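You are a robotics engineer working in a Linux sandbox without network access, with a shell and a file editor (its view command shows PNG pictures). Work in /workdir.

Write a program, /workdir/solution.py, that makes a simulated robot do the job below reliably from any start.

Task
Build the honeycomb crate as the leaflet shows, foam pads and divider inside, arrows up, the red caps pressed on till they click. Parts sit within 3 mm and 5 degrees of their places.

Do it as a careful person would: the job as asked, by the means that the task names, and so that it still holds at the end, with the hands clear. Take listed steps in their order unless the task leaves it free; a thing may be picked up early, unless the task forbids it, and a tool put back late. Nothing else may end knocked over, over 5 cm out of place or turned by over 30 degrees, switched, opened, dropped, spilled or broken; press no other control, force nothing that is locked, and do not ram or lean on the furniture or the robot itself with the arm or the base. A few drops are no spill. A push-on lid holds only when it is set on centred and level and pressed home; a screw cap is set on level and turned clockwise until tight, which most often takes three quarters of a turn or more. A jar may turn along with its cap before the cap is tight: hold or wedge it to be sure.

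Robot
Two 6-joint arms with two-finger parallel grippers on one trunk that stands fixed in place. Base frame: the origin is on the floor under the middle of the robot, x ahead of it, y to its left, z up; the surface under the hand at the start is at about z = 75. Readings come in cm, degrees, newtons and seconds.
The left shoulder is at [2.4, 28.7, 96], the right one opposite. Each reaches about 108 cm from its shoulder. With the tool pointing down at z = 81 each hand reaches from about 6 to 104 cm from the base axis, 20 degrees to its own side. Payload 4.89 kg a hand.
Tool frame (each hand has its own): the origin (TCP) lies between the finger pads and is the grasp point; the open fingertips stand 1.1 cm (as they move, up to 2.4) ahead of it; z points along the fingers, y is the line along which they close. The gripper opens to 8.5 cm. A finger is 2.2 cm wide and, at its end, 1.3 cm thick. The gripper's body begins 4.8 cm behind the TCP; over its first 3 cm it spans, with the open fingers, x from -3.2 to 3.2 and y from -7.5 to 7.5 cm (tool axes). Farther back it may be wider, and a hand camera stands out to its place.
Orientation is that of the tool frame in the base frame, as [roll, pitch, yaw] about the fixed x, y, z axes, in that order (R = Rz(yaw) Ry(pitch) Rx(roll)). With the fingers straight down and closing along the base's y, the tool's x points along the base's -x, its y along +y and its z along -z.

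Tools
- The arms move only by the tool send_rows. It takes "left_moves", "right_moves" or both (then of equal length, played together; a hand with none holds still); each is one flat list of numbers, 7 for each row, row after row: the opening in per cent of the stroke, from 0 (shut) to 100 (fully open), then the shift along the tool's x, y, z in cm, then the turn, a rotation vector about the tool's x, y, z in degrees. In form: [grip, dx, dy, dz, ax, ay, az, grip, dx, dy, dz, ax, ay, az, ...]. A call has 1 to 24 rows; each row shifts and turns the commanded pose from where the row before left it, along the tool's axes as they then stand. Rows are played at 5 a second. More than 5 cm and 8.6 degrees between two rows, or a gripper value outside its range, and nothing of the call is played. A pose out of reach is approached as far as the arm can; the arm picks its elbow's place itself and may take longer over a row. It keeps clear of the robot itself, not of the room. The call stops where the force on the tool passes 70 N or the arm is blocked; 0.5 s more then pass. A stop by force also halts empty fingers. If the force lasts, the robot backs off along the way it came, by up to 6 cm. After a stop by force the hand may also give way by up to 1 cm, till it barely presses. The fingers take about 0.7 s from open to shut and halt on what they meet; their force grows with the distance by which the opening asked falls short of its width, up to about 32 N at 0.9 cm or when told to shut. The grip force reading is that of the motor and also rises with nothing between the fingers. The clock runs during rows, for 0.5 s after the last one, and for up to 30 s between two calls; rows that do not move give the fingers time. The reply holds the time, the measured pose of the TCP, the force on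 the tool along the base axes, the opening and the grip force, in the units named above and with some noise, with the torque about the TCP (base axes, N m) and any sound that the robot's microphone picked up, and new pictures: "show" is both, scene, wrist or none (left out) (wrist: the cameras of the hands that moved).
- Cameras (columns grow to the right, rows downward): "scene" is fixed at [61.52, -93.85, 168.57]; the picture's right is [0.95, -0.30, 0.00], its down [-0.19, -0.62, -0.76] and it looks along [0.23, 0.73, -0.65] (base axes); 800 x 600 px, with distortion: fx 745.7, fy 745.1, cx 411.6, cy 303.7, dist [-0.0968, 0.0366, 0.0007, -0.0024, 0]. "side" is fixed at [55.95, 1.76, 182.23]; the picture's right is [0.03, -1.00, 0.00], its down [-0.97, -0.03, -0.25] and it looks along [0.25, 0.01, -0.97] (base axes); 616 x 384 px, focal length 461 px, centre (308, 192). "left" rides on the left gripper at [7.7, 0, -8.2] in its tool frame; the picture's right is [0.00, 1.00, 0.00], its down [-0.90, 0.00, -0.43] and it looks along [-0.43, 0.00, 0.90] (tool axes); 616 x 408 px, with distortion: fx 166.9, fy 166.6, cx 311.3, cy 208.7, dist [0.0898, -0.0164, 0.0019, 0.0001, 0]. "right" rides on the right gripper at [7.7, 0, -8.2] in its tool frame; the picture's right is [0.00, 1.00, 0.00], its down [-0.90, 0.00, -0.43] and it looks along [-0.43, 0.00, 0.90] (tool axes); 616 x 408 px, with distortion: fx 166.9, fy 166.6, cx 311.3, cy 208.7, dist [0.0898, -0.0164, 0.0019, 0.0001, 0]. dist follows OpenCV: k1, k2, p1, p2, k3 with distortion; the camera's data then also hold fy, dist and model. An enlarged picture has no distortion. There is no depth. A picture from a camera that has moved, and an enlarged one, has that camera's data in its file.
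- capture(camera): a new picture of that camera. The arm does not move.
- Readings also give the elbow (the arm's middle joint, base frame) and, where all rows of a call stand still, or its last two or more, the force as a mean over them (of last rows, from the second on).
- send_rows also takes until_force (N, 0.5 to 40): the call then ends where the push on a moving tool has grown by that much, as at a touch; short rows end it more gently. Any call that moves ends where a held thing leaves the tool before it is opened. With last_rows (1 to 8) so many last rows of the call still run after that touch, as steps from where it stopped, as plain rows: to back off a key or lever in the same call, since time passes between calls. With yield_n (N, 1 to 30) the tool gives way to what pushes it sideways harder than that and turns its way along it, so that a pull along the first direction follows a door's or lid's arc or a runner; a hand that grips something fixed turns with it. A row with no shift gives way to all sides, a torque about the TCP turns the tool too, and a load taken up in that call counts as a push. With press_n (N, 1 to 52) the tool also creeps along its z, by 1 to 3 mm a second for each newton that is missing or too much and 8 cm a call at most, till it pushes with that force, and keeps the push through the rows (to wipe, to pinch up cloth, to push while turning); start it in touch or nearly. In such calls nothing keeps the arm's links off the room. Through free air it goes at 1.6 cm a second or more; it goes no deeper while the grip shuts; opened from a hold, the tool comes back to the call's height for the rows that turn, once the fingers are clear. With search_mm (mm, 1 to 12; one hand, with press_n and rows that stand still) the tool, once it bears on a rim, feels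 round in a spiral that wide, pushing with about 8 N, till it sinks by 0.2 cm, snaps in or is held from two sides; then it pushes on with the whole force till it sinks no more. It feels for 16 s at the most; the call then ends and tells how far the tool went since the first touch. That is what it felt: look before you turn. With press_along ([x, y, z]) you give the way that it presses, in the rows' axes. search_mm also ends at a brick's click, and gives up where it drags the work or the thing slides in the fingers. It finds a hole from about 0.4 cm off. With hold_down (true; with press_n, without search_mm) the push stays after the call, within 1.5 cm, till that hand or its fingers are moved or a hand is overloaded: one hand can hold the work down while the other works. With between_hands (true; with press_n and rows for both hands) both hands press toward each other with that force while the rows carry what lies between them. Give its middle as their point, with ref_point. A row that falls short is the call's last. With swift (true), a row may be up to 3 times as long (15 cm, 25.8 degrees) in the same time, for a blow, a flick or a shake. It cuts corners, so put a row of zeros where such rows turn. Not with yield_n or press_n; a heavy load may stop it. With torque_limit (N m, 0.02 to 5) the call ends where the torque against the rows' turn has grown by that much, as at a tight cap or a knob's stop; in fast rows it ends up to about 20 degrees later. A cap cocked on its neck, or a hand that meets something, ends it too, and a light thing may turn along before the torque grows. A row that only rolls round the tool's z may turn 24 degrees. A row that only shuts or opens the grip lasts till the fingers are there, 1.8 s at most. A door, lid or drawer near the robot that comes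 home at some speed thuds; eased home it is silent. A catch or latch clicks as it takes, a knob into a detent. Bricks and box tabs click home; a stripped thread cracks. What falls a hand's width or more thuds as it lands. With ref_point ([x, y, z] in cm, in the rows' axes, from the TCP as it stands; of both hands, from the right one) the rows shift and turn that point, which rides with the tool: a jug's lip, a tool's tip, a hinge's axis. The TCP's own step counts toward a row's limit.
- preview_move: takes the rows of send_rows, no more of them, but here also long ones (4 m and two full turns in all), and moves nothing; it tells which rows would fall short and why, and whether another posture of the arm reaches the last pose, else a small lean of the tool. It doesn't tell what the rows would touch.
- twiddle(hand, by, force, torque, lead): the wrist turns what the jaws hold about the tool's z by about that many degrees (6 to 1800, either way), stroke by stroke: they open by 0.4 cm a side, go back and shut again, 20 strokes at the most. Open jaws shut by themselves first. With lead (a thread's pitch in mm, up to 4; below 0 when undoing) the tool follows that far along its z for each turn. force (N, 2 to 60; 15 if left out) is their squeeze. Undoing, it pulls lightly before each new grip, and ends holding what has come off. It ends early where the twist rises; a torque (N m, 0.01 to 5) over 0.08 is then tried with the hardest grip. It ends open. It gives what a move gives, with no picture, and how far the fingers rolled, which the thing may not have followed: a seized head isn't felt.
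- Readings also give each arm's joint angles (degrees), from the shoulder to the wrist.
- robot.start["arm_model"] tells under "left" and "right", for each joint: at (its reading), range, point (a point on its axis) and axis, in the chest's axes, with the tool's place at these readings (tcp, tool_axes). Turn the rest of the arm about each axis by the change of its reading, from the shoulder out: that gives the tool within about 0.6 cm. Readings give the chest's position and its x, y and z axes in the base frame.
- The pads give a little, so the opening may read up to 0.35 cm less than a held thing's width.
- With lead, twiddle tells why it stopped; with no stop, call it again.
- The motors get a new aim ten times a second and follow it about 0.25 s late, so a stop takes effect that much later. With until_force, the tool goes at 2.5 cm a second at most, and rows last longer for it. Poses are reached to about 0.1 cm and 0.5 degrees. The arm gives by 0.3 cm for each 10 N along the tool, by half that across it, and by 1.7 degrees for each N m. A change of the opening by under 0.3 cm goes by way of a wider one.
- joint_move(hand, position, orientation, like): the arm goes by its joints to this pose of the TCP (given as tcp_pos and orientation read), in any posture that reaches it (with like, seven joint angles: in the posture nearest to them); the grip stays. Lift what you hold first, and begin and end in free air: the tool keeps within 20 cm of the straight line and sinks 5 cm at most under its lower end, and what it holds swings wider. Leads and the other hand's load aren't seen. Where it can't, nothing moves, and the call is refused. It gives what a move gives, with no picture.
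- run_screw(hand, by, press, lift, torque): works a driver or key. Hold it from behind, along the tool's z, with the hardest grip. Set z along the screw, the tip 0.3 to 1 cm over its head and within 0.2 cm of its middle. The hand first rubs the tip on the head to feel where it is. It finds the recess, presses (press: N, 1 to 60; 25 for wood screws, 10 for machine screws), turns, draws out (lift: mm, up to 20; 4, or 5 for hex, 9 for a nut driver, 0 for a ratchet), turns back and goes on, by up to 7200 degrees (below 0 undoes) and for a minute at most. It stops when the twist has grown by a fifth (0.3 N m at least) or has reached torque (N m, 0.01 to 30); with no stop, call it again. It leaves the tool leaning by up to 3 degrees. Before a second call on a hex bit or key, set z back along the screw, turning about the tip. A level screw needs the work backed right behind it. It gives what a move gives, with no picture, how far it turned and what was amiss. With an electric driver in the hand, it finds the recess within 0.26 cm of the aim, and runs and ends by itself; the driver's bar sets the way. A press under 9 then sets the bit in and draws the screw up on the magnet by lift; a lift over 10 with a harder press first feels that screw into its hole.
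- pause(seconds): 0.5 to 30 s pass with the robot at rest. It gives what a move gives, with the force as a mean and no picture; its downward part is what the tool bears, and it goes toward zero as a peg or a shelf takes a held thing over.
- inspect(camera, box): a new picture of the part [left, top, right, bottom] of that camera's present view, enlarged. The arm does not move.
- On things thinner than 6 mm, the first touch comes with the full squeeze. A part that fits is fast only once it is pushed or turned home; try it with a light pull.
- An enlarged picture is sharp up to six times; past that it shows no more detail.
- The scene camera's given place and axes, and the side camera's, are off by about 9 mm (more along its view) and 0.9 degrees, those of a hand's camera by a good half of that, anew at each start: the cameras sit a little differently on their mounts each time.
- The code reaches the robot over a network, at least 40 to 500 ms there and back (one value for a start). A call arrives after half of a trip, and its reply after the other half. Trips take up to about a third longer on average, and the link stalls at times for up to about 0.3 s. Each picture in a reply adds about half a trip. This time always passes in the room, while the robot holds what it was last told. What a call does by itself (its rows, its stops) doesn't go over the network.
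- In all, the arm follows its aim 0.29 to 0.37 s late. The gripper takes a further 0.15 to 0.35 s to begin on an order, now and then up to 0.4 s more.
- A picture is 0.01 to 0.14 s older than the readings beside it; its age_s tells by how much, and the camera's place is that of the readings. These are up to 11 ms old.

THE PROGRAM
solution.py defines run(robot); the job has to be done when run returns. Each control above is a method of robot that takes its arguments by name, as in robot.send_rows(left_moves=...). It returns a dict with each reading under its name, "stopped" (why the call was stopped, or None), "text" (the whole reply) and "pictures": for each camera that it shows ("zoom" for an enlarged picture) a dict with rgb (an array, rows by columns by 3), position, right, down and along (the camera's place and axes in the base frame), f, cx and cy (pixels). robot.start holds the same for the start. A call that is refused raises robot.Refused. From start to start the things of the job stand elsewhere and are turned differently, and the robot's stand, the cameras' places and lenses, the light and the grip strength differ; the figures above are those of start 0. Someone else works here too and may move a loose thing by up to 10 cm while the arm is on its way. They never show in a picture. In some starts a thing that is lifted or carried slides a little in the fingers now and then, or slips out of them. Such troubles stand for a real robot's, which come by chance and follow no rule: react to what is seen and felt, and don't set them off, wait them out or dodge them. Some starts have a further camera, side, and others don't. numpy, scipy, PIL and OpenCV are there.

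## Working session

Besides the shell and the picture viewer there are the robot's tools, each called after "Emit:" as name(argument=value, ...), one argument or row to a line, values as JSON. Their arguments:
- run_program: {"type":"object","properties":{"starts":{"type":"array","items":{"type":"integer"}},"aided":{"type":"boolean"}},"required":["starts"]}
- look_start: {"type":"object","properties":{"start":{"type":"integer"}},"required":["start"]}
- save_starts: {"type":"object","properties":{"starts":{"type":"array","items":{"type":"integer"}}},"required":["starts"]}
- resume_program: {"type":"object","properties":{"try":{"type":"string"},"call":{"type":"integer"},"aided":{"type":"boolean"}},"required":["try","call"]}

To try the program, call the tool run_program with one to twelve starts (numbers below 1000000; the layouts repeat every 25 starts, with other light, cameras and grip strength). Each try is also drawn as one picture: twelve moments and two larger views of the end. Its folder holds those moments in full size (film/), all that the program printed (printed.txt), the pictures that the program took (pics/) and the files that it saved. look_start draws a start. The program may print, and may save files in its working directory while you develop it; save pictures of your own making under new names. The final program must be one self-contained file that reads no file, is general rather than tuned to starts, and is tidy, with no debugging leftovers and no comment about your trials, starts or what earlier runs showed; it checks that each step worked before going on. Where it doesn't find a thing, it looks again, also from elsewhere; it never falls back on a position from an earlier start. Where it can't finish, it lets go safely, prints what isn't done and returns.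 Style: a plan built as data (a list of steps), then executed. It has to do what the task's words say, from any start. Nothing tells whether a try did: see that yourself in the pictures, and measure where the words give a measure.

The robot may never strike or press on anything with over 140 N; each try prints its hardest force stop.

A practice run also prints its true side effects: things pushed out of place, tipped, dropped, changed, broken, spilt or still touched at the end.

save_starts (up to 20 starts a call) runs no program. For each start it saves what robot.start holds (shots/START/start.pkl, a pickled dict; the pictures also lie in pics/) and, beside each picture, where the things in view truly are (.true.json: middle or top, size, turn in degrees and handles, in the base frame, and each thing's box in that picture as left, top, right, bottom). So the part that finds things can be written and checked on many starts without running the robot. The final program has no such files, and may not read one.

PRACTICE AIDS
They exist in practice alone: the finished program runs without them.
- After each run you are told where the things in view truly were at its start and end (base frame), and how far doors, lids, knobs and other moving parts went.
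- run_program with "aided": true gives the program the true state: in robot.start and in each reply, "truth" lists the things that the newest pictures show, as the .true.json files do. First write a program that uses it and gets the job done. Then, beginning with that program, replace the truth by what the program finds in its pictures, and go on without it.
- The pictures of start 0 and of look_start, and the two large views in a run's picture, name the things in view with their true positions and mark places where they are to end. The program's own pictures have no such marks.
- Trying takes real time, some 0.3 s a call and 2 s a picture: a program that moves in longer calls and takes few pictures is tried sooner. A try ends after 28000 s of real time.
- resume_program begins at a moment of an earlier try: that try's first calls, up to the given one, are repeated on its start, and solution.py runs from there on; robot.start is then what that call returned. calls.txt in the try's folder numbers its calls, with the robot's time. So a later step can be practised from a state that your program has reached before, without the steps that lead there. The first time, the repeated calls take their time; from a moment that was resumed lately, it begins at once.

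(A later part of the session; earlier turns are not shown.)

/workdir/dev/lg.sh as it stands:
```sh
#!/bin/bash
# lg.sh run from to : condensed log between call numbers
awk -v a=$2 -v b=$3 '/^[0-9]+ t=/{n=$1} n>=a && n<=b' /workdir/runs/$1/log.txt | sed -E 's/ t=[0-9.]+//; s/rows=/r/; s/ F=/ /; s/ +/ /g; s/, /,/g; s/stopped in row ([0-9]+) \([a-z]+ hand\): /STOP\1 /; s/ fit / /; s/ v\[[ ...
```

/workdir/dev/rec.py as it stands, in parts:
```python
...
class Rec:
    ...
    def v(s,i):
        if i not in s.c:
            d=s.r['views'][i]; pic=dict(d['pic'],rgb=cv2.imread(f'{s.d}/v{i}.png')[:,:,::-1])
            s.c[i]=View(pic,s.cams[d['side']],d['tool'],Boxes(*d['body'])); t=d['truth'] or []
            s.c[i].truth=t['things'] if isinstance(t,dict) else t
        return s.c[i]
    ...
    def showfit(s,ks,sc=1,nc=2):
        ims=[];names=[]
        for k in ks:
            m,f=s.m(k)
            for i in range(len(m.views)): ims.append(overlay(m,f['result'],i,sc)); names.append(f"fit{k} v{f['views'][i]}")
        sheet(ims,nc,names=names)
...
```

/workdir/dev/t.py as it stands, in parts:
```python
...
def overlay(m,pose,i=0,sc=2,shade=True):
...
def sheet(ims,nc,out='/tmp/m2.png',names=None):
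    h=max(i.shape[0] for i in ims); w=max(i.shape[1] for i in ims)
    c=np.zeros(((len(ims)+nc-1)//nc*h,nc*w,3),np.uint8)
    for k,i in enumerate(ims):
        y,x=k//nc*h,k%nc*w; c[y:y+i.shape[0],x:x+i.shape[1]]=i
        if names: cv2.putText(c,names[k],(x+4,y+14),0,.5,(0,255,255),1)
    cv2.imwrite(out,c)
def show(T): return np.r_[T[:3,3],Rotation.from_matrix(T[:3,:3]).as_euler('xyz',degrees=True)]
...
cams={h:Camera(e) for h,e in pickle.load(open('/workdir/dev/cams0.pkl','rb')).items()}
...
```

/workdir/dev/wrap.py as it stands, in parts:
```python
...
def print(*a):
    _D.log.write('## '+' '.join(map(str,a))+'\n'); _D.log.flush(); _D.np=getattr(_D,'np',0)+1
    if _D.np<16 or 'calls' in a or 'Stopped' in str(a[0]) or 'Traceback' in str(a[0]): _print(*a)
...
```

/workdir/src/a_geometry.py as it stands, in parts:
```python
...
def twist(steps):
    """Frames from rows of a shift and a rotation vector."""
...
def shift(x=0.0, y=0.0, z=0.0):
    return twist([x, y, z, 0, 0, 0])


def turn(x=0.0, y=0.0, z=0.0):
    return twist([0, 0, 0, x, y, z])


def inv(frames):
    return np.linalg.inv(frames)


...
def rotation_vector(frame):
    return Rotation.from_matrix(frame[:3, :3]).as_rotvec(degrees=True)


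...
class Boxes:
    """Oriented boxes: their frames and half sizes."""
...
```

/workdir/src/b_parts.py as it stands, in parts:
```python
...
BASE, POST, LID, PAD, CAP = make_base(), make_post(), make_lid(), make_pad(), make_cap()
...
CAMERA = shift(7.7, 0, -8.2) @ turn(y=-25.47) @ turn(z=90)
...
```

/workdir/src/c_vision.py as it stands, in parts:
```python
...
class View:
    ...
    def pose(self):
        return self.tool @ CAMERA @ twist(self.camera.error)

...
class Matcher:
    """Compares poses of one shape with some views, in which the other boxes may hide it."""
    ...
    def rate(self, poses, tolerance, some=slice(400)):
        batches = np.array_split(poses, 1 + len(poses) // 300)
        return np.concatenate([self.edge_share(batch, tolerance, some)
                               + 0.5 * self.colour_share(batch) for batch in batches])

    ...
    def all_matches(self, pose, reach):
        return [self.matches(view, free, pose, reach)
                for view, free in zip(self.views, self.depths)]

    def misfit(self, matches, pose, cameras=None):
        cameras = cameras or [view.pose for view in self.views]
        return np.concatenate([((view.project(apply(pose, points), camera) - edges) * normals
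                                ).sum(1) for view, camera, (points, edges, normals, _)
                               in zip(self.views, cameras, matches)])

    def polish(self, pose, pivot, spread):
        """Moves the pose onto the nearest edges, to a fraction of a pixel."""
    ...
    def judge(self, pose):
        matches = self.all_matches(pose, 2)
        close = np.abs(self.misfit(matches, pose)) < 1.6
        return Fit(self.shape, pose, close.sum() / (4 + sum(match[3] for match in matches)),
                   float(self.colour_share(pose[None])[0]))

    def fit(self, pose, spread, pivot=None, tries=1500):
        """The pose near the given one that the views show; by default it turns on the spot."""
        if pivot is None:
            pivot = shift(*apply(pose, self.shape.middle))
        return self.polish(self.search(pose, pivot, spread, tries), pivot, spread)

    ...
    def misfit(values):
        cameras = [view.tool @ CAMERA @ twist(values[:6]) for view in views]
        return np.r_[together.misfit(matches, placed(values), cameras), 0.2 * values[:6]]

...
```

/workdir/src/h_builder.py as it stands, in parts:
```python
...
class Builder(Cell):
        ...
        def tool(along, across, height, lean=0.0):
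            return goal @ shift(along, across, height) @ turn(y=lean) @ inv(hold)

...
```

Emit:
run_program(
  starts=[1,3],
  aided=true,
)

```text
start 1: the program ran to its end; ended at 744 s after 335 calls; force stops 0; side effects: none; picture: runs/016_start1/film.png
truly, at the start (base frame, cm): corner post middle [90.5, -16.0, 82.1], turned -90.0 degrees; corner post middle [90.5, -20.0, 82.1], turned 0.0 degrees; corner post middle [89.5, -25.0, 82.1], turned 90.0 degrees; corner post middle [89.5, -31.0, 82.1], turned 180.0 degrees; short wall middle [66.4, -24.5, 80.8], turned -90.0 degrees; short wall middle [69.7, -24.5, 80.8], turned -90.0 degrees; white divider middle [73.0, -24.5, 80.0], turned -90.0 degrees; long wall middle [76.3, -24.5, 80.8], turned -90.0 degrees; long wall middle [79.6, -24.5, 80.8], turned -90.0 degrees; foam pad middle [86.3, 30.6, 76.0], turned -86.0 degrees; foam pad middle [95.5, 36.4, 76.0], turned -96.0 degrees; crate lid middle [71.5, 33.5, 77.2], turned -92.0 degrees; corner cap middle [89.2, 17.2, 75.9], turned 23.0 degrees; corner cap middle [92.6, 7.7, 75.9], turned -3.0 degrees; corner cap middle [95.2, 0.3, 75.9], turned 7.0 degrees; corner cap middle [91.9, -7.3, 75.9], turned -17.0 degrees
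truly, at the end (base frame, cm): corner post middle [90.5, -16.0, 82.1], turned -90.0 degrees; corner post middle [90.5, -20.0, 82.1], turned 0.0 degrees; corner post middle [81.8, -5.8, 86.6], turned 91.0 degrees; corner post middle [89.5, -31.0, 82.1], turned 180.0 degrees; short wall middle [66.4, -24.5, 80.8], turned -90.0 degrees; short wall middle [69.7, -24.5, 80.8], turned -90.0 degrees; white divider middle [73.0, -24.5, 80.0], turned -90.0 degrees; long wall middle [76.3, -24.5, 80.8], turned -90.0 degrees; long wall middle [79.6, -24.5, 80.8], turned -90.0 degrees; foam pad middle [78.9, 4.0, 81.3], turned -91.0 degrees; foam pad middle [71.5, 4.1, 81.3], turned -91.0 degrees; crate lid middle [72.5, 43.0, 77.2], turned -93.0 degrees; corner cap middle [85.3, 41.5, 75.9], turned 98.0 degrees; corner cap middle [85.2, 35.5, 75.9], turned -4.0 degrees; corner cap middle [85.2, 29.5, 75.9], turned 7.0 degrees; corner cap middle [92.0, -7.2, 75.9], turned -18.0 degrees
there is no free way for the hand; trying again
there is no free way for the hand; trying again
there is no free way for the hand; trying again
there is no free way for the hand; trying again
there is no free way for the hand; trying again
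there is no free way for the hand; trying again
there is no free way for the hand; trying again
there is no free way for the hand; trying again
the post is 0.6 cm off its place; trying again
the post is no longer where it was; trying again
the post is not to be found; trying again
the post is not to be found; trying again
the post is not to be found; trying again
the post is not to be found; trying again
the post is not to be found; trying again
Stopped: the post could not be fitted. Not done: set a corner post; set a corner post; set a corner post; set a corner post; stand the divider; slide in a long wall; slide in a long wall; slide in a short wall; slide in a short wall; put on the lid; press on a cap; press on a cap; press on a cap; press on a cap
calls 335 pictures 83 cpu 170 clock 743.8

start 3: the program ran to its end; ended at 1017 s after 490 calls; force stops 0; side effects: kd short0 is still touched; picture: runs/016_start3/film.png
truly, at the start (base frame, cm): corner post middle [90.5, -16.0, 82.1], turned -90.0 degrees; corner post middle [90.5, -20.0, 82.1], turned 0.0 degrees; corner post middle [89.5, -25.0, 82.1], turned 90.0 degrees; corner post middle [89.5, -31.0, 82.1], turned 180.0 degrees; short wall middle [66.4, -24.5, 80.8], turned -90.0 degrees; short wall middle [69.7, -24.5, 80.8], turned -90.0 degrees; white divider middle [73.0, -24.5, 80.0], turned -90.0 degrees; long wall middle [76.3, -24.5, 80.8], turned -90.0 degrees; long wall middle [79.6, -24.5, 80.8], turned -90.0 degrees; foam pad middle [87.2, 35.3, 76.0], turned -78.0 degrees; foam pad middle [97.1, 36.6, 76.0], turned -93.0 degrees; crate lid middle [72.3, 37.4, 77.2], turned -90.0 degrees; corner cap middle [90.4, 15.6, 75.9], turned -29.0 degrees; corner cap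 middle [95.2, 7.3, 75.9], turned 7.0 degrees; corner cap middle [90.1, 8.5, 75.9], turned -20.0 degrees; corner cap middle [92.3, -1.1, 75.9], turned 2.0 degrees
truly, at the end (base frame, cm): corner post middle [81.7, 14.1, 86.6], turned 180.0 degrees; corner post middle [68.4, 14.0, 86.6], turned -92.0 degrees; corner post middle [68.5, -5.9, 86.6], turned 0.0 degrees; corner post middle [81.8, -5.9, 86.6], turned 90.0 degrees; short wall middle [54.4, -32.1, 101.6], turned 0.0 degrees; short wall middle [70.6, -24.3, 80.8], turned -90.0 degrees; white divider middle [75.1, 4.1, 84.5], turned -90.0 degrees; long wall middle [67.9, 4.0, 85.3], turned -90.0 degrees; long wall middle [82.2, 4.0, 85.3], turned -90.0 degrees; foam pad middle [78.8, 4.0, 81.3], turned -90.0 degrees; foam pad middle [71.4, 4.2, 81.3], turned -90.0 degrees; crate lid middle [72.3, 37.4, 77.2], turned -90.0 degrees; corner cap middle [86.2, 42.1, 75.9], turned 16.0 degrees; corner cap middle [86.4, 30.3, 75.9], turned 7.0 degrees; corner cap middle [86.2, 36.4, 75.9], turned -20.0 degrees; corner cap middle [90.1, 47.7, 75.9], turned 137.0 degrees
the post is no longer where it was; trying again
there is no free way for the hand; trying again
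there is no free way for the hand; trying again
there is no free way for the hand; trying again
there is no free way for the hand; trying again
there is no free way for the hand; trying again
there is no free way for the hand; trying again
the short wall is no longer where it was; trying again
there is no free way for the hand; trying again
there is no free way for the hand; trying again
there is no free way for the hand; trying again
Stopped: the short wall could not be fitted. Not done: slide in a short wall; slide in a short wall; put on the lid; press on a cap; press on a cap; press on a cap; press on a cap
calls 490 pictures 97 cpu 186 clock 1017.2
```

```bash
cd /workdir && grep -n "##" runs/016_start1/log.txt | head -12; awk '/^[0-9]+ t=/{n=$1} /^##/{print n, $0}' runs/016_start1/log.txt | head -12 | cut -c1-80;  awk '/^[0-9]+ t=/{n=$1} /^##/{print n, $0}' runs/016_start3/log.txt | cut -c1-80
```

```text
188:## there is no free way for the hand; trying again
201:## there is no free way for the hand; trying again
216:## there is no free way for the hand; trying again
231:## there is no free way for the hand; trying again
245:## there is no free way for the hand; trying again
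258:## there is no free way for the hand; trying again
272:## there is no free way for the hand; trying again
286:## there is no free way for the hand; trying again
354:## the post is 0.6 cm off its place; trying again
361:## the post is no longer where it was; trying again
367:## the post is not to be found; trying again
375:## the post is not to be found; trying again
148 ## there is no free way for the hand; trying again
159 ## there is no free way for the hand; trying again
172 ## there is no free way for the hand; trying again
185 ## there is no free way for the hand; trying again
197 ## there is no free way for the hand; trying again
208 ## there is no free way for the hand; trying again
220 ## there is no free way for the hand; trying again
232 ## there is no free way for the hand; trying again
286 ## the post is 0.6 cm off its place; trying again
289 ## the post is no longer where it was; trying again
296 ## the post is not to be found; trying again
303 ## the post is not to be found; trying again
219 ## the post is no longer where it was; trying again
299 ## there is no free way for the hand; trying again
315 ## there is no free way for the hand; trying again
385 ## there is no free way for the hand; trying again
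399 ## there is no free way for the hand; trying again
412 ## there is no free way for the hand; trying again
424 ## there is no free way for the hand; trying again
433 ## the short wall is no longer where it was; trying again
454 ## there is no free way for the hand; trying again
470 ## there is no free way for the hand; trying again
488 ## there is no free way for the hand; trying again
488 ## Stopped: the short wall could not be fitted. Not done: slide in a short w
490 ## calls 490 pictures 97 cpu 186 clock 1017.2
```

```bash
cd /workdir && dev/lg.sh 016_start1 135 150; echo ...; dev/lg.sh 016_start1 262 290; echo; dev/lg.sh 016_start3 286 318
```

```text
135 L r16 [84.62,30.02,80.26] [180.0,20.2,150.1] w=2.76 [0. 0.6 0.3] 
136 L r4 6 [84.81,29.81,78.6] [180.0,20.2,150.2] w=2.76 [ 0.2 0. -0.1] 
137 L r1 6 [84.69,29.96,78.83] [180.0,20.2,150.2] w=2.76 [-0.6 -0.6 0.8] 
138 L r5 4 [84.62,29.9,77.76] [180.0,20.2,150.2] w=2.76 [-0.1 0.2 0.7] STOP5 the force on the tool changed by as much as was asked; the
139 L r1 [84.62,29.9,77.76] [180.0,20.2,150.2] w=4.59 [-0.7 0.8 0.6] 
140 L r8 10 [84.68,29.91,81.44] [180.0,20.2,150.2] w=4.59 [0.1 0.6 0.3] 
 fit77 cap [85.23 29.54 74.97 0. 0. 0. ] e=0.90 c=0.85 err [ 0.03 0.04 -0.03] tilt 0.0/0
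 fit78 cap [85.23 29.54 74.97 0. 0. 0. ] e=0.90 c=0.85 err [ 0.03 0.04 -0.03] tilt 0.0/0
142 L r19 [91.24,-6.86,81.29] [-179.9,20.0,134.9] w=4.59 [-0.1 -0.1 0.6] 
 fit79 cap [91.93 -7.3 74.97 0. 0. 0. ] e=0.90 c=0.89 err [ 0.03 -0. -0.03] tilt 0.0/0
 fit80 cap [91.93 -7.3 74.97 0. 0. 0. ] e=0.90 c=0.89 err [ 0.03 -0. -0.03] tilt 0.0/0
144 L r1 6 [91.44,-6.78,81.36] [-179.9,20.0,134.9] w=4.59 [ 0.2 0.1 -0.3] 
145 L r7 6 [91.41,-6.81,78.06] [-179.9,20.0,134.9] w=4.59 [0.3 0.5 0.1] 
146 L r1 6 [91.42,-6.8,77.83] [-179.9,20.0,134.9] w=4.59 [ 0.1 -0.1 0.2] 
147 L r1 [91.42,-6.8,77.83] [-179.9,20.0,134.9] w=2.76 [-0.2 1.1 -0.1] 
148 L r7 20 [91.46,-6.88,81.04] [-179.9,20.0,134.9] w=2.76 [ 0.1 0.4 -0.9] 
## there is no free way for the hand; trying again
149 L r5 [91.4,-6.8,82.81] [-179.9,20.0,134.9] w=2.76 [ 0. -0.6 0. ] 
150 L r4 6 [91.4,-6.8,81.19] [-179.9,20.0,134.9] w=2.76 [ 0.1 -0.3 -0.2] 
...
262 R r4 6 [81.52,-5.99,92.08] [179.9,-1.0,91.4] w=3.06 [-0.5 0.4 -0.1] 
263 R r1 6 [81.62,-6.07,91.97] [179.9,-1.0,91.4] w=3.06 [-0.5 -1.3 -0.7] 
264 R r3 6 [81.55,-6.12,91.41] [179.8,-1.0,91.4] w=3.06 [0. 0.2 1.1] STOP3 the force on the tool changed by as much as was asked; the c
265 R r5 20 [81.52,-6.15,93.85] [179.9,-1.0,91.4] w=3.06 [-0.5 -0.1 -0.4] 
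 fit109 base [75.01 4.01 80.27 0. 0. 89.45] e=0.86 c=0.88 
 fit110 post [82.04 -6.46 85.01 0.32 0.19 88.89] e=0.78 c=0.80 err [ 0.04 -0.38 -0.14] tilt 0.4/1
 fit111 post [82.05 -6.47 85.06 0.21 1.06 89.04] e=0.78 c=0.81 err [ 0.03 -0.3 -0.1 ] tilt 1.1/1
268 R r5 6 [81.58,-6.67,91.9] [179.8,-1.7,91.9] w=3.06 [-0.6 0. -0.1] 
269 R r1 6 [81.59,-6.51,91.88] [179.8,-1.7,91.9] w=3.06 [ 0.7 -0.6 -0.4] 
270 R r3 6 [81.44,-6.52,91.39] [179.8,-1.7,91.9] w=3.06 [-1.1 -0.4 0. ] STOP3 the force on the tool changed by as much as was asked; th
271 R r5 20 [81.45,-6.5,93.91] [179.8,-1.7,91.9] w=3.06 [ 0.6 0.8 -0.7] 
 fit112 base [75.02 4. 80.27 0. 0. 89.44] e=0.83 c=0.89 
 fit113 post [81.99 -6.65 85.08 0.16 -0.19 89.58] e=0.81 c=0.81 err [ 0.06 -0.22 -0.17] tilt 0.2/2
 fit114 post [82.01 -6.71 85.06 0.02 0.06 89.76] e=0.81 c=0.87 err [ 0.06 -0.25 -0.19] tilt 0.1/2
274 R r4 6 [81.38,-6.45,91.92] [179.8,-1.7,91.4] w=3.06 [ 0.2 0.1 -0.6] 
275 R r1 6 [81.31,-6.38,91.92] [179.8,-1.7,91.4] w=3.06 [ 0.4 -0.1 0.2] 
276 R r3 6 [81.34,-6.36,91.39] [179.8,-1.7,91.4] w=3.06 [-0.5 -1. -0.6] STOP3 the force on the tool changed by as much as was asked; th
277 R r5 20 [81.44,-6.37,93.95] [179.9,-1.7,91.4] w=3.06 [-0.6 -0.6 0.4] 
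 fit115 base [75.01 4. 80.27 0. 0. 89.41] e=0.82 c=0.88 
 fit116 post [81.98 -6.53 85.16 0.12 0.15 89.31] e=0.80 c=0.87 err [-0.05 -0.25 -0.09] tilt 0.2/2
 fit117 post [81.95 -6.63 85.15 0.32 -0.13 88.65] e=0.80 c=0.83 err [-0.05 -0.38 -0.09] tilt 0.3/2
280 R r5 6 [81.62,-6.38,91.81] [179.5,-2.0,91.4] w=3.06 [ 0.3 -0.2 0.4] 
281 R r1 6 [81.7,-6.46,91.81] [179.5,-2.0,91.4] w=3.06 [-0.6 0.8 -0.2] 
282 R r3 6 [81.75,-6.62,90.72] [179.5,-1.5,91.3] w=3.06 [-0.5 -2.8 1.2] 
283 R r2 12 [81.68,-6.48,89.85] [179.4,-1.4,91.3] w=3.06 [ 0.8 -3.4 1.5] 
284 R r3 12 [81.65,-6.47,88.99] [179.2,-1.5,91.3] w=3.06 [ 1.6 -4. 5.4] 
285 R r1 [81.66,-6.48,89.0] [179.2,-1.5,91.2] w=4.78 [ 0.3 -0.9 -0.4] 
286 R r17 10 [81.34,-6.3,96.91] [179.1,-1.5,91.2] w=4.78 [-0.4 -0.2 -0.1] 
 fit118 post [82.5 -6.99 80.27 0. 0. 91.55] e=0.67 c=0.78 err [ 0.13 -0.65 0.02] tilt 0.0/0
 fit119 post [82.44 -7.13 80.24 -0.6 3.3 89.25] e=0.79 c=0.71 err [ 0.04 -0.41 -0.06] tilt 3.4/0
 fit120 post [82.45 -7.16 80.24 -0.66 3.44 89.25] e=0.80 c=0.71 err [ 0.04 -0.42 -0.06] tilt 3.5/0
## the post is 0.6 cm off its place; trying again
289 R r5 [81.9,-7.01,97.37] [179.7,-0.2,91.7] w=4.78 [0.7 0.2 0.3] 
 fit121 post [82.32 -7.25 80.27 0. 0. 88.06] e=0.57 c=0.68 err [-0.01 -0.88 0.02] tilt 0.0/0
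 fit122 post [82.24 -8.1 80.27 0. 0. 85.91] e=0.65 c=0.77 err [-0.07 -1.72 0.02] tilt 0.0/0
 fit123 post [ 82.28 -7.29 80.27 0. 0. 177.33] e=0.65 c=0.62 err [-0.1 -2.01 0.02] tilt 0.0/0
 fit124 post [ 82.26 -7.12 80.27 0. 0. -92.47] e=0.50 c=0.57 err [ 0.99 -1.89 0.02] tilt 0.0/0
 fit125 post [82.27 -7.26 80.27 0. 0. -3.6 ] e=0.54 c=0.53 err [ 1.05 -0.94 0.02] tilt 0.0/0
## the post is no longer where it was; trying again

286 R r1 [75.02,4.26,89.67] [-179.6,0.0,-89.8] w=2.0 [ 0.7 -0.6 -0.4] 
287 R r7 10 [75.01,4.13,93.07] [-179.5,0.0,-89.3] w=2.0 [-0.1 0.7 -0.2] 
 fit144 divider [75.2 4.15 80.31 0. 0. 90.05] e=0.90 c=0.69 err [0.1 0.05 0.06] tilt 0.0/0
 fit145 divider [75.13 4.13 80.32 0.5 0.25 90.04] e=0.88 c=0.68 err [0.07 0.05 0.07] tilt 0.6/0
 fit146 divider [75.28 4.03 80.26 -0.5 1.02 90.03] e=0.91 c=0.71 err [0.14 0. 0.01] tilt 1.1/0
290 R r24 [62.33,-9.13,119.43] [-176.3,28.2,178.1] w=2.0 [0. 0.3 0.5] 
291 R r18 [79.72,-24.64,90.31] [179.8,-4.9,90.2] w=2.0 [ 0.1 0.8 -0.2] 
 fit147 long wall [ 79.59 -24.65 75.81 0. 0. 89.59] e=0.85 c=0.70 err [-0.01 -0.15 -0.01] tilt 0.0/0
 fit148 long wall [ 79.57 -24.65 75.81 0. 0. 89.8 ] e=0.88 c=0.80 err [-0.03 -0.15 -0.01] tilt 0.0/0
 fit149 long wall [ 79.59 -24.75 75.81 0. 0. 89.53] e=0.82 c=0.80 err [-0.01 -0.25 -0.01] tilt 0.0/0
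293 R r1 6 [79.62,-24.74,90.31] [179.7,-4.9,90.2] w=2.0 [0.3 0.9 0.2] 
294 R r1 6 [79.55,-24.94,90.25] [179.7,-4.9,90.2] w=2.0 [ 0.3 1. -0.3] 
295 R r1 6 [79.65,-24.82,90.24] [179.7,-4.9,90.2] w=2.0 [ 0.8 0.4 -0.8] 
296 R r10 6 [79.44,-24.86,85.49] [179.7,-4.9,90.2] w=2.0 [ 0.4 -0.7 0.3] 
297 R r1 6 [79.59,-24.86,85.41] [179.7,-4.9,90.2] w=2.0 [ 0.1 0.3 -0.6] 
298 R r1 [79.59,-24.86,85.41] [179.7,-4.9,90.2] w=1.01 [-0.4 -0.3 -1.3] 
299 R r7 20 [79.64,-24.73,88.55] [179.7,-4.9,90.7] w=1.01 [ 0.2 0.2 -1.1] 
## there is no free way for the hand; trying again
300 R r5 [79.54,-24.75,90.36] [179.8,-4.9,90.0] w=1.01 [-0.3 1.1 -1.7] 
301 R r4 6 [79.55,-24.88,88.81] [179.8,-4.9,90.0] w=1.01 [ 0.5 -0.4 -0.6] 
302 R r9 4 [79.62,-25.03,85.41] [179.8,-4.9,90.0] w=1.01 [0.1 0.5 0.7] STOP9 the force on the tool changed by as much as was asked; the
303 R r1 [79.62,-25.04,85.41] [179.8,-4.9,90.0] w=1.99 [-0.2 0.7 0.1] 
304 R r10 10 [79.49,-25.17,90.22] [179.8,-4.9,90.0] w=1.99 [-0.3 0.4 1.3] 
 fit150 long wall [ 79.68 -24.84 75.81 -0.2 0.1 89.6 ] e=0.89 c=0.70 err [-0.04 -0.13 -0.01] tilt 0.2/0
 fit151 long wall [ 79.68 -24.84 75.81 -0.2 0.1 89.6 ] e=0.89 c=0.70 err [-0.04 -0.13 -0.01] tilt 0.2/0
 fit152 long wall [ 79.68 -24.84 75.81 -0.2 0.1 89.6 ] e=0.89 c=0.70 err [-0.04 -0.13 -0.01] tilt 0.2/0
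306 R r1 6 [79.71,-24.95,90.35] [179.8,-4.9,89.4] w=1.99 [-0.2 0.1 -0.2] 
307 R r1 6 [79.57,-24.95,90.2] [179.8,-4.9,89.5] w=1.99 [-0.1 0.9 -0.4] 
308 R r1 6 [79.7,-25.05,90.33] [179.8,-4.9,89.5] w=1.99 [-0.2 0. -1.2] 
309 R r1 6 [79.7,-25.15,90.22] [179.8,-4.9,89.5] w=1.99 [ 0.3 -0.2 0.1] 
310 R r1 6 [79.58,-24.95,90.22] [179.8,-4.9,89.5] w=1.99 [ 0.4 0. -0.1] 
311 R r10 6 [79.46,-25.0,85.64] [179.8,-4.9,89.5] w=1.99 [-0.1 0.3 0.4] 
312 R r1 6 [79.78,-24.94,85.33] [179.9,-4.9,89.5] w=1.99 [ 0.2 -0.2 0.2] 
313 R r1 6 [79.69,-25.08,85.45] [179.8,-4.9,89.5] w=1.99 [ 0.3 -0.1 1.5] 
314 R r1 [79.61,-25.08,85.45] [179.8,-4.9,89.5] w=1.02 [0.3 0.9 0.4] 
315 R r7 20 [79.6,-25.16,88.69] [179.8,-4.9,89.5] w=1.02 [-0.2 0.3 0.2] 
## there is no free way for the hand; trying again
316 R r5 [79.6,-25.1,90.44] [179.8,-4.9,89.5] w=1.02 [0.5 0.4 0.1] 
317 R r4 6 [79.73,-25.01,88.82] [179.8,-4.9,89.5] w=1.02 [ 0.2 -0.6 0.7] 
318 R r1 6 [79.55,-25.12,88.82] [179.8,-4.9,89.5] w=1.02 [ 0.2 -0.5 -0.6] 
```

```bash
cd /workdir && cat > /tmp/a.py <<'E'
exec(open('/workdir/dev/rec.py').read())
r=Rec('016_start1'); r.showfit([110,119],1,2)
print(r.r['cams'], show(r.base))
for i in r.r['fits'][110]['views']+r.r['fits'][119]['views']:
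    print(i,r.r['views'][i]['side'],[ (t['centre'],t['yaw'],t['tilt']) for t in r.v(i).truth if t['name']=='corner post' and t['centre'][2]>83])
E
python3 /tmp/a.py; grep " base " runs/016_start1/log.txt | sed -E 's/ +/ /g' | cut -c1-120 | head -20
```

```text
{'left': (array([ 0.38 , -0.106,  0.04 ,  0.277, -0.431,  0.337]), array([1.023, 0.973, 1.006], dtype=float32)), 'right': (array([ 0.054, -0.282,  0.856, -0.178, -0.551,  0.717]), array([1.029, 0.982, 0.99 ], dtype=float32))} [75.008  4.    80.271  0.     0.    89.414]
56 right [([81.5, -5.5, 91.5], 91.0, 1)]
57 left [([81.5, -5.5, 91.5], 91.0, 1)]
62 right [([81.8, -5.8, 86.6], 91.0, 0)]
63 left [([81.8, -5.8, 86.6], 91.0, 0)]
 fit0 discover base v[0] [75.34 3.78 80.47 0. 0. 89.93] e=0.97 c=0.94 
 fit1 discover base v[0] [75.34 3.78 80.47 0. 0. 89.93] e=0.97 c=0.94 
 fit2 fit base v[1] [75.33 3.75 80.48 0. 0. 89.99] e=0.98 c=0.94 
 fit3 fit base v[2] [74.95 3.81 80.52 0. 0. 90. ] e=0.96 c=0.91 
 fit4 fit base v[3] [74.95 3.81 80.4 0. 0. 89.89] e=0.98 c=0.94 
 fit5 fit base v[4] [75.41 3.79 80.4 0. 0. 89.95] e=0.92 c=0.88 
 fit6 fit base v[5] [75.49 4.17 80.36 0. 0. 89.88] e=0.97 c=0.94 
 fit7 fit base v[6] [75.49 4.04 80.46 0. 0. 89.88] e=0.90 c=0.94 
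 fit8 fit base v[7] [74.68 4.05 80.96 0. 0. 90.53] e=0.99 c=0.94 
 fit9 fit base v[8] [75.02 3.46 80.93 0. 0. 90.49] e=0.88 c=0.94 
 fit10 fit base v[9] [75.16 3.82 81.15 0. 0. 90.49] e=0.96 c=0.94 
 fit11 fit base v[10] [74.97 4.1 81.13 0. 0. 90.52] e=0.94 c=0.85 
 fit12 fit base v[11] [75.22 4.24 81.15 0. 0. 90.49] e=0.96 c=0.94 
 fit13 fit base v[12] [75.03 4.45 80.98 0. 0. 90.49] e=0.93 c=0.91 
 fit52 fit base v[26, 27] [75.21 3.93 80.27 0. 0. 89.61] e=0.75 c=0.70 
 fit61 fit base v[31, 32] [75.2 3.93 80.27 0. 0. 89.6 ] e=0.69 c=0.57 
 fit100 fit base v[50, 51] [75.12 3.86 80.27 0. 0. 89.46] e=0.80 c=0.90 
 fit103 fit base v[52, 53] [75.02 4. 80.27 0. 0. 89.45] e=0.88 c=0.89 
 fit106 fit base v[54, 55] [75.01 4. 80.27 0. 0. 89.44] e=0.81 c=0.88 
 fit109 fit base v[56, 57] [75.01 4.01 80.27 0. 0. 89.45] e=0.86 c=0.88 
```

View /tmp/m2.png

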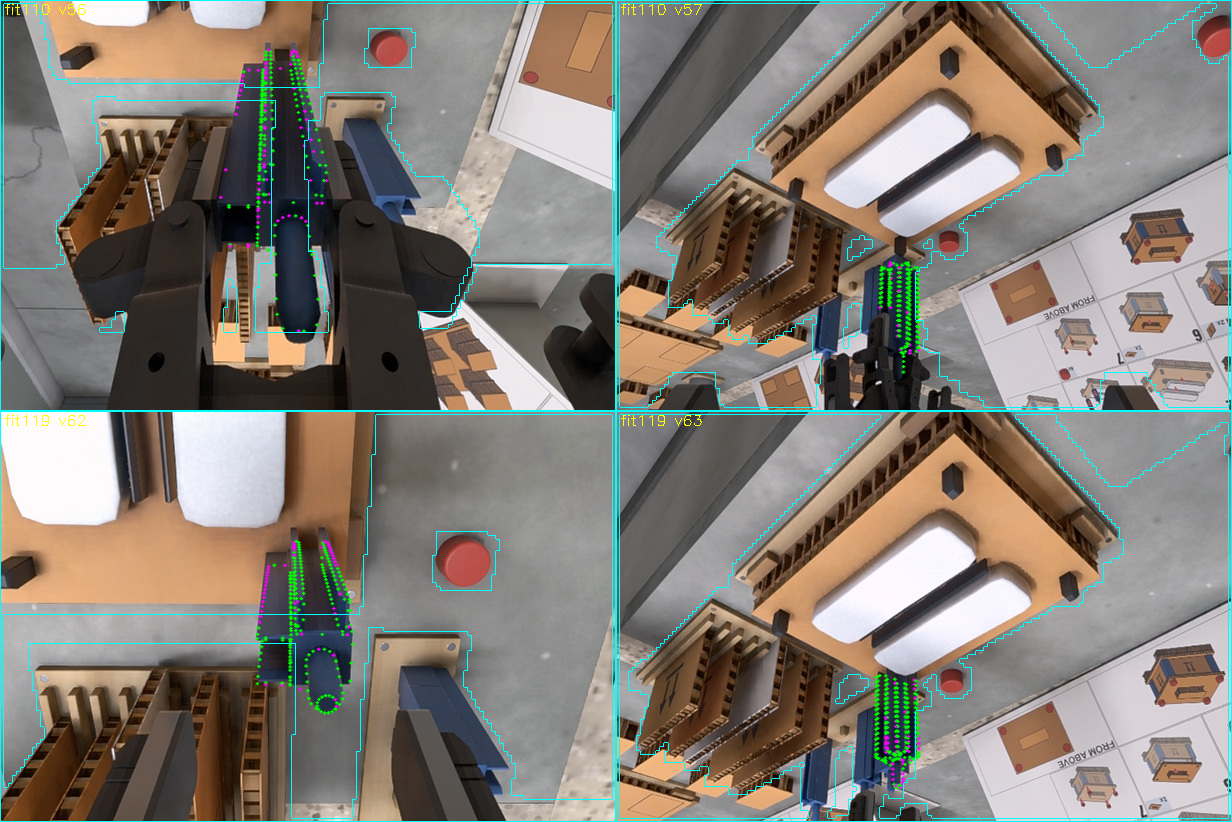

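```bash
cd /workdir && cat > /tmp/a.py <<'E'
exec(open('/workdir/dev/rec.py').read())
r=Rec('016_start1')
m,f=r.m(119)
T=shift(81.8,-5.8,86.6)@turn(z=91)@shift(*-POST.middle)
print(show(T), POST.middle)
g=m.polish(T,T,(0.1,0.1,0,0,0,1)); print(show(g.pose),g.edges,g.colour, m.judge(T).edges)
print(m.rate(np.array([T,g.pose,f['result'],r.r['fits'][118]['result']]),0.1))
ims=[overlay(m,T,0,2,False)[150:700,380:900],overlay(m,T,1,3,False)[650:1200,600:1120]]
sheet(ims,2)
E
python3 /tmp/a.py
```

```text
[82.36 -6.34 80.25  0.    0.   91.  ] [0.55 0.55 6.35]
[82.327 -6.422 80.25   0.     0.    91.657] 0.7597042513863216 0.7 0.651252408477842
[0.893 0.943 1.029 0.965]
```

View /tmp/m2.png

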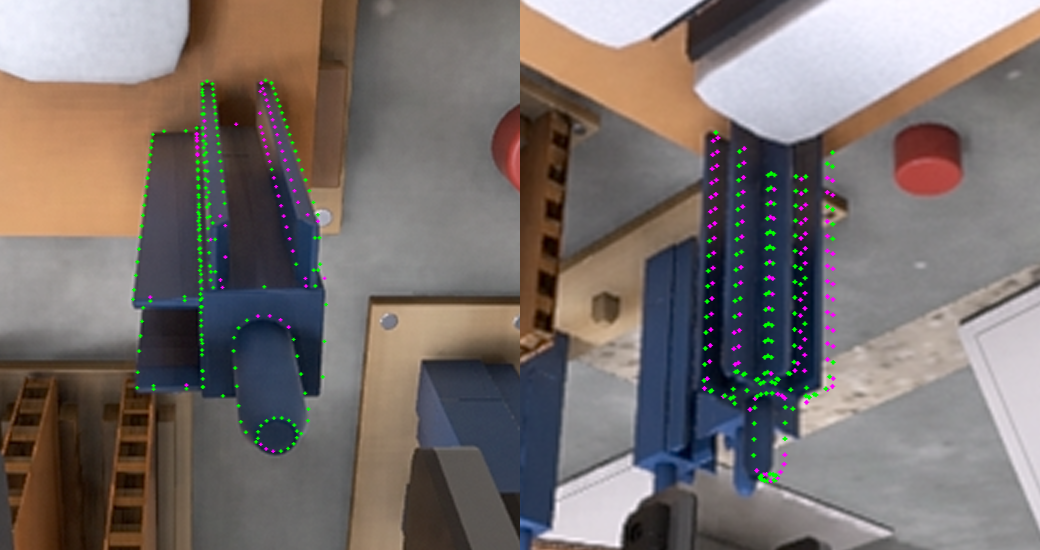

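```bash
cd /workdir && cat > /tmp/a.py <<'E'
exec(open('/workdir/dev/rec.py').read())
for run in ('016_start1','016_start3','015_start0'):
    r=Rec(run); print(run,{h:c.error.round(2) for h,c in r.cams.items()})
    B=shift(75.2,4,80.3)@turn(z=90); n=0
    for k,f in enumerate(r.r['fits']):
        if f['shape']!='base' or len(f['views'])!=2: continue
        n+=1
        if n>9: break
        m,f=r.m(k); i=f['views'][1]; v=r.v(i)
        m1=Matcher(BASE,[v],[Boxes(*b) for b in f['others']])
        g=m1.fit(B,(0,0,0,.8,.8,.5),v.pose,500)
        print(k,i,r.r['views'][i]['side'],show(v.tool).round(1),rotation_vector(inv(v.pose)@g.pose@inv(B)@v.pose).round(2),round(g.edges,2),round(m1.judge(B).edges,2))
E
python3 /tmp/a.py
```

```text
016_start1 {'left': array([ 0.38, -0.11,  0.04,  0.28, -0.43,  0.34]), 'right': array([ 0.05, -0.28,  0.86, -0.18, -0.55,  0.72])}
52 27 right [  55.4  -15.5  112.6 -179.7   35.3 -135. ] [ 0.06 -0.14  0.38] 0.9 0.83
61 32 right [  55.4  -15.5  112.6 -179.7   35.3 -135. ] [ 0.06 -0.14  0.38] 0.77 0.64
100 51 left [ 55.6  23.5 112.9 179.8  34.9 134.9] [-0.02 -0.27  0.46] 0.97 0.75
103 53 left [ 55.6  23.6 112.9 179.8  34.8 134.9] [ 0.13 -0.23  0.44] 0.98 0.65
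106 55 left [ 55.6  23.6 112.9 179.8  34.8 134.9] [ 0.14 -0.23  0.43] 0.98 0.61
109 57 left [ 55.6  23.6 112.9 179.8  34.8 134.9] [ 0.14 -0.22  0.43] 0.98 0.6
112 59 left [ 55.6  23.6 112.9 179.8  34.8 134.9] [ 0.13 -0.22  0.43] 0.98 0.64
115 61 left [ 55.6  23.6 112.9 179.8  34.8 134.9] [ 0.14 -0.23  0.42] 0.97 0.61
016_start3 {'left': array([-0.29, -0.31, -0.76, -0.17,  0.08, -0.73]), 'right': array([-0.07, -0.04,  0.66,  0.08, -0.65,  0.02])}
52 27 right [  55.6  -15.6  112.7  179.9   35.2 -135.2] [0.09 0.01 0.1 ] 0.92 0.9
61 32 right [  55.5  -15.6  112.7  179.9   35.2 -135.2] [0.09 0.02 0.05] 0.72 0.65
88 45 left [  55.6   23.8  112.9 -179.7   35.1  135.5] [ 0.1   0.18 -0.26] 0.96 0.72
91 47 left [  55.6   23.7  112.8 -179.7   35.1  135.5] [ 0.14  0.11 -0.1 ] 0.97 0.75
102 52 left [  55.6   23.7  112.9 -179.7   35.1  135.5] [ 0.15  0.13 -0.2 ] 0.97 0.68
121 61 left [  55.6   23.7  112.9 -179.7   35.1  135.5] [ 0.13  0.13 -0.24] 0.93 0.62
132 66 left [  55.6   23.7  112.9 -179.7   35.1  135.5] [ 0.15  0.13 -0.25] 0.97 0.7
141 71 left [  55.6   23.7  112.9 -179.7   35.1  135.5] [ 0.15  0.12 -0.22] 0.87 0.54
156 78 left [  55.6   23.7  112.9 -179.7   35.1  135.5] [ 0.14  0.14 -0.28] 0.97 0.73
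015_start0 {'left': array([ 0.41, -0.16,  0.05, -0.35,  0.09,  0.6 ]), 'right': array([-0.02,  0.24, -0.46, -0.04,  0.14, -0.42])}
52 27 right [  55.6  -15.6  112.8  179.9   35.2 -134.8] [-0.04  0.08  0.05] 0.93 0.92
61 32 right [  55.6  -15.7  112.8  179.9   35.2 -134.9] [-0.04  0.03  0.07] 0.77 0.78
88 45 left [ 55.8  23.5 112.6 179.7  35.2 135.1] [ 0.04 -0.26  0.34] 0.97 0.69
99 50 left [ 55.8  23.5 112.6 179.7  35.2 135.1] [-0.1  -0.26  0.32] 0.94 0.72
107 53 left [ 55.8  23.5 112.6 179.7  35.2 135.1] [-0.1  -0.24  0.32] 0.95 0.7
126 62 left [ 55.8  23.5 112.6 179.7  35.2 135.1] [-0.12 -0.25  0.43] 0.95 0.69
137 67 left [ 55.8  23.5 112.6 179.7  35.2 135.1] [-0.06 -0.26  0.44] 0.98 0.71
146 72 left [ 55.8  23.4 112.6 179.7  35.2 135.1] [ 0.01 -0.19  0.61] 0.85 0.71
149 74 left [ 55.8  23.4 112.6 179.7  35.2 135.1] [ 0.   -0.2   0.61] 0.86 0.67
```

```bash
cd /workdir && cat > /tmp/a.py <<'E'
exec(open('/workdir/dev/rec.py').read())
for run,extra in (('016_start1',(27,51)),('016_start3',(27,45)),('015_start0',(27,45))):
    r=Rec(run); B=shift(75.2,4,80.3)@turn(z=90)
    for side in ('left','right'):
        ids=[i for i in list(range(1,13))+list(extra) if r.r['views'][i]['side']==side]
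        vs=[r.v(i) for i in ids]; ms=[Matcher(BASE,[v]) for v in vs]
        print(run,side,r.cams[side].error.round(2))
        for i,m in zip(ids,ms):
            g=m.polish(B,B,(1,1,1,1,1,1)); g=m.polish(g.pose,B,(1,1,1,1,1,1)); v=m.views[0]
            print('  ',i,show(g.pose).round(2),round(g.edges,2),round(v.focal),np.round(v.centre),v.size, np.round(r.r['views'][i]['pic']['position']-(v.tool@CAMERA)[:3,3],2), np.round(np.array(r.r['views'][i]['pic']['along'])@(v.tool@CAMERA)[:3,:3]*57,2))
    break
E
python3 /tmp/a.py
```

```text
016_start1 left [ 0.38 -0.11  0.04  0.28 -0.43  0.34]
   1 [75.2   4.01 80.3  -0.04 -0.04 89.45] 0.98 285 [309. 340.] (616, 411) [-0.07 -0.03 -0.12] [-0.05  0.02 57.  ]
   2 [75.16  4.01 80.35  0.08 -0.33 89.46] 0.96 200 [280. 231.] (616, 411) [-0.13 -0.06 -0.13] [ 0.03  0.04 57.  ]
   3 [75.22  4.   80.31  0.27 -0.07 89.41] 0.98 239 [323. 276.] (616, 411) [-0.08 -0.03 -0.17] [-0.03  0.07 57.  ]
   4 [75.2   4.01 80.3  -0.06  0.03 89.45] 0.93 389 [311. 387.] (616, 411) [-0.08 -0.08 -0.15] [-0.04 -0.01 57.  ]
   5 [75.22  4.02 80.27  0.27  0.   89.41] 0.97 216 [343. 250.] (616, 411) [-0.09 -0.06 -0.12] [-0.05  0.02 57.  ]
   6 [75.2   4.01 80.29  0.1  -0.11 89.39] 0.91 190 [339. 219.] (616, 411) [-0.08 -0.02 -0.12] [-0.06 -0.04 57.  ]
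   51 [75.11  3.86 80.28 -0.25  0.07 89.41] 0.88 515 [306. 274.] (616, 411) [-0.08 -0.1  -0.11] [-0.03 -0.04 57.  ]
016_start1 right [ 0.05 -0.28  0.86 -0.18 -0.55  0.72]
   7 [75.22  4.   80.24 -0.02 -0.07 89.62] 0.99 285 [312. 340.] (616, 411) [-0.03  0.02 -0.01] [-0.02  0.04 57.  ]
   8 [75.2   4.02 80.32  0.37  0.4  89.39] 0.92 201 [334. 232.] (616, 411) [-0.05  0.05 -0.03] [-0.03  0.04 57.  ]
   9 [75.21  4.02 80.26 -0.03 -0.08 89.6 ] 0.96 236 [293. 272.] (616, 411) [-0.02 -0.01 -0.07] [-0.04 -0.02 57.  ]
   10 [75.22  4.02 80.25 -0.05 -0.   89.62] 0.95 384 [306. 391.] (616, 411) [-0.04  0.   -0.05] [-0.05 -0.04 57.  ]
   11 [75.22  4.03 80.26  0.32 -0.04 89.62] 0.96 215 [276. 248.] (616, 411) [-0.02  0.02 -0.06] [-0.07  0.06 57.  ]
   12 [75.21  4.01 80.2  -0.21  0.   89.62] 0.93 190 [277. 219.] (616, 411) [-0.05 -0.01 -0.02] [-0.07  0.03 57.  ]
   27 [75.2   3.93 80.29  0.05 -0.12 89.62] 0.93 691 [313. 376.] (616, 411) [ 0.    0.05 -0.01] [-0.04  0.   57.  ]
```

```bash
cd /workdir && cat > /tmp/a.py <<'E'
exec(open('/workdir/dev/rec.py').read())
for run,extra in (('016_start1',(27,51)),('016_start3',(27,45)),('015_start0',(27,45))):
    r=Rec(run); B=shift(75.2,4,80.3)@turn(z=90)
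    for side in ('left','right'):
        ids=[i for i in list(range(1,13))+list(extra) if r.r['views'][i]['side']==side]
        vs=[r.v(i) for i in ids]; cam=r.cams[side]; e0=cam.error.copy()
        others=[[Boxes(*b) for f in r.r['fits'] if f['shape']=='base' and i in f['views'] for b in f['others']] for i in ids]
        for mode in ('close','all','all+f','picpose'):
            cam.error=e0.copy()
            ms=[Matcher(BASE,[v],o) for v,o in zip(vs,others)]
            mt=[]
            for m in ms:
                g=m.fit(B,(.4,.4,.2,0,0,1),tries=300); g=m.polish(g.pose,B,(1,1,1,1,1,1)); mt.append(m.all_matches(g.pose,2))
            use=range(len(ms)-(mode=='close'))
            def nominal(k):
                N=vs[k].tool@CAMERA
                if mode=='picpose':
                    p=r.r['views'][ids[k]]['pic']; N=np.eye(4); N[:3]=np.c_[p['right'],p['down'],p['along'],p['position']]
                return N
            f0=[v.focal for v in vs]
            def res(x,ks=use):
                for v,f in zip(vs,f0): v.focal=f*(1+x[10]/100*(mode=='all+f'))
                return [ms[k].misfit(mt[k],B@twist([*x[6:9],0,0,x[9]]),[nominal(k)@twist(x[:6])]) for k in ks]
            x=least_squares(lambda x:np.r_[np.concatenate(res(x)),.2*x],np.r_[e0,np.zeros(5)],loss='cauchy').x
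            print(run,side,mode,x.round(2),np.array([np.median(np.abs(e)) for e in res(x,range(len(ms)))]).round(2))
            for v,f in zip(vs,f0): v.focal=f
E
python3 /tmp/a.py
```

```text
016_start1 left close [ 0.39 -0.11  0.04  0.27 -0.43  0.29  0.01  0.   -0.01 -0.53  0.  ] [0.18 0.25 0.23 0.21 0.28 0.18 1.15]
016_start1 left all [ 0.3  -0.08  0.04  0.34 -0.07 -0.11  0.01  0.    0.    0.    0.  ] [0.23 0.26 0.25 0.27 0.29 0.15 0.15]
016_start1 left all+f [ 0.3  -0.08  0.04  0.34 -0.07 -0.11  0.01  0.    0.    0.    0.02] [0.24 0.26 0.25 0.26 0.28 0.15 0.14]
016_start1 left picpose [ 0.29 -0.08 -0.    0.3   0.01 -0.21 -0.04  0.09 -0.1   0.09  0.  ] [0.23 0.32 0.26 0.2  0.26 0.18 0.16]
016_start1 right close [ 0.05 -0.29  0.86 -0.19 -0.56  0.75  0.01 -0.02 -0.06 -0.43  0.  ] [0.17 0.29 0.27 0.2  0.3  0.19 0.49]
016_start1 right all [ 0.03 -0.32  0.87 -0.23 -0.42  0.49  0.01 -0.02 -0.07 -0.13  0.  ] [0.2  0.29 0.28 0.21 0.3  0.2  0.33]
016_start1 right all+f [ 0.03 -0.3   0.84 -0.2  -0.42  0.51  0.01 -0.02 -0.07 -0.15  0.17] [0.2  0.3  0.26 0.2  0.3  0.2  0.29]
016_start1 right picpose [ 0.02 -0.23  0.75 -0.2  -0.34  0.42  0.01  0.03  0.03 -0.07  0.  ] [0.24 0.29 0.23 0.19 0.24 0.3  0.33]
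016_start3 left close [-0.28 -0.31 -0.76 -0.17  0.08 -0.75  0.01 -0.   -0.01  0.16  0.  ] [0.18 0.28 0.22 0.24 0.29 0.22 0.54]
016_start3 left all [-0.23 -0.38 -0.75 -0.29 -0.15 -0.42  0.01  0.   -0.05 -0.23  0.  ] [0.24 0.25 0.21 0.29 0.3  0.18 0.3 ]
016_start3 left all+f [-0.23 -0.37 -0.78 -0.26 -0.14 -0.44  0.01 -0.   -0.05 -0.21  0.18] [0.22 0.26 0.22 0.29 0.31 0.18 0.24]
016_start3 left picpose [-0.21 -0.37 -0.8  -0.27 -0.16 -0.42  0.13 -0.1  -0.18 -0.24  0.  ] [0.22 0.35 0.21 0.3  0.24 0.26 0.29]
016_start3 right close [-0.1  -0.05  0.66  0.06 -0.58  0.01  0.02 -0.01  0.03 -0.07  0.  ] [0.34 0.46 0.29 0.3  0.32 0.24 1.08]
016_start3 right all [-0.07 -0.15  0.67 -0.1  -0.67  0.01  0.01 -0.01 -0.02 -0.11  0.  ] [0.37 0.57 0.27 0.25 0.33 0.23 0.48]
016_start3 right all+f [-0.07 -0.12  0.63 -0.03 -0.67  0.04  0.01 -0.01 -0.02 -0.13  0.3 ] [0.41 0.52 0.28 0.28 0.32 0.23 0.42]
016_start3 right picpose [-0.05 -0.08  0.63  0.02 -0.68  0.    0.02 -0.06  0.02 -0.12  0.  ] [0.31 0.54 0.31 0.29 0.33 0.24 0.45]
015_start0 left close [ 0.4  -0.17  0.05 -0.36  0.11  0.59  0.01 -0.   -0.08 -0.45  0.  ] [0.2  0.23 0.29 0.27 0.27 0.15 1.26]
015_start0 left all [ 0.3  -0.16  0.05 -0.33  0.48  0.26  0.01  0.   -0.08  0.03  0.  ] [0.2  0.25 0.25 0.33 0.3  0.15 0.11]
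015_start0 left all+f [ 0.3  -0.16  0.07 -0.35  0.48  0.26  0.01  0.   -0.08  0.02 -0.09] [0.19 0.24 0.24 0.35 0.29 0.15 0.13]
015_start0 left picpose [ 0.27 -0.13 -0.06 -0.39  0.51  0.34 -0.01 -0.11 -0.09 -0.02  0.  ] [0.18 0.23 0.2  0.22 0.25 0.16 0.16]
015_start0 right close [-0.02  0.24 -0.46 -0.05  0.14 -0.43 -0.   -0.    0.   -0.03  0.  ] [0.16 0.19 0.19 0.18 0.22 0.25 0.64]
015_start0 right all [ 0.03  0.28 -0.46  0.03 -0.04 -0.29 -0.   -0.    0.01 -0.23  0.  ] [0.15 0.2  0.17 0.25 0.22 0.25 0.18]
015_start0 right all+f [ 0.03  0.28 -0.46  0.04 -0.04 -0.29 -0.   -0.    0.01 -0.24  0.03] [0.15 0.19 0.17 0.24 0.23 0.25 0.17]
015_start0 right picpose [ 0.01  0.24 -0.51 -0.03  0.07 -0.42 -0.04 -0.03  0.02 -0.08  0.  ] [0.16 0.26 0.21 0.21 0.22 0.28 0.16]
```

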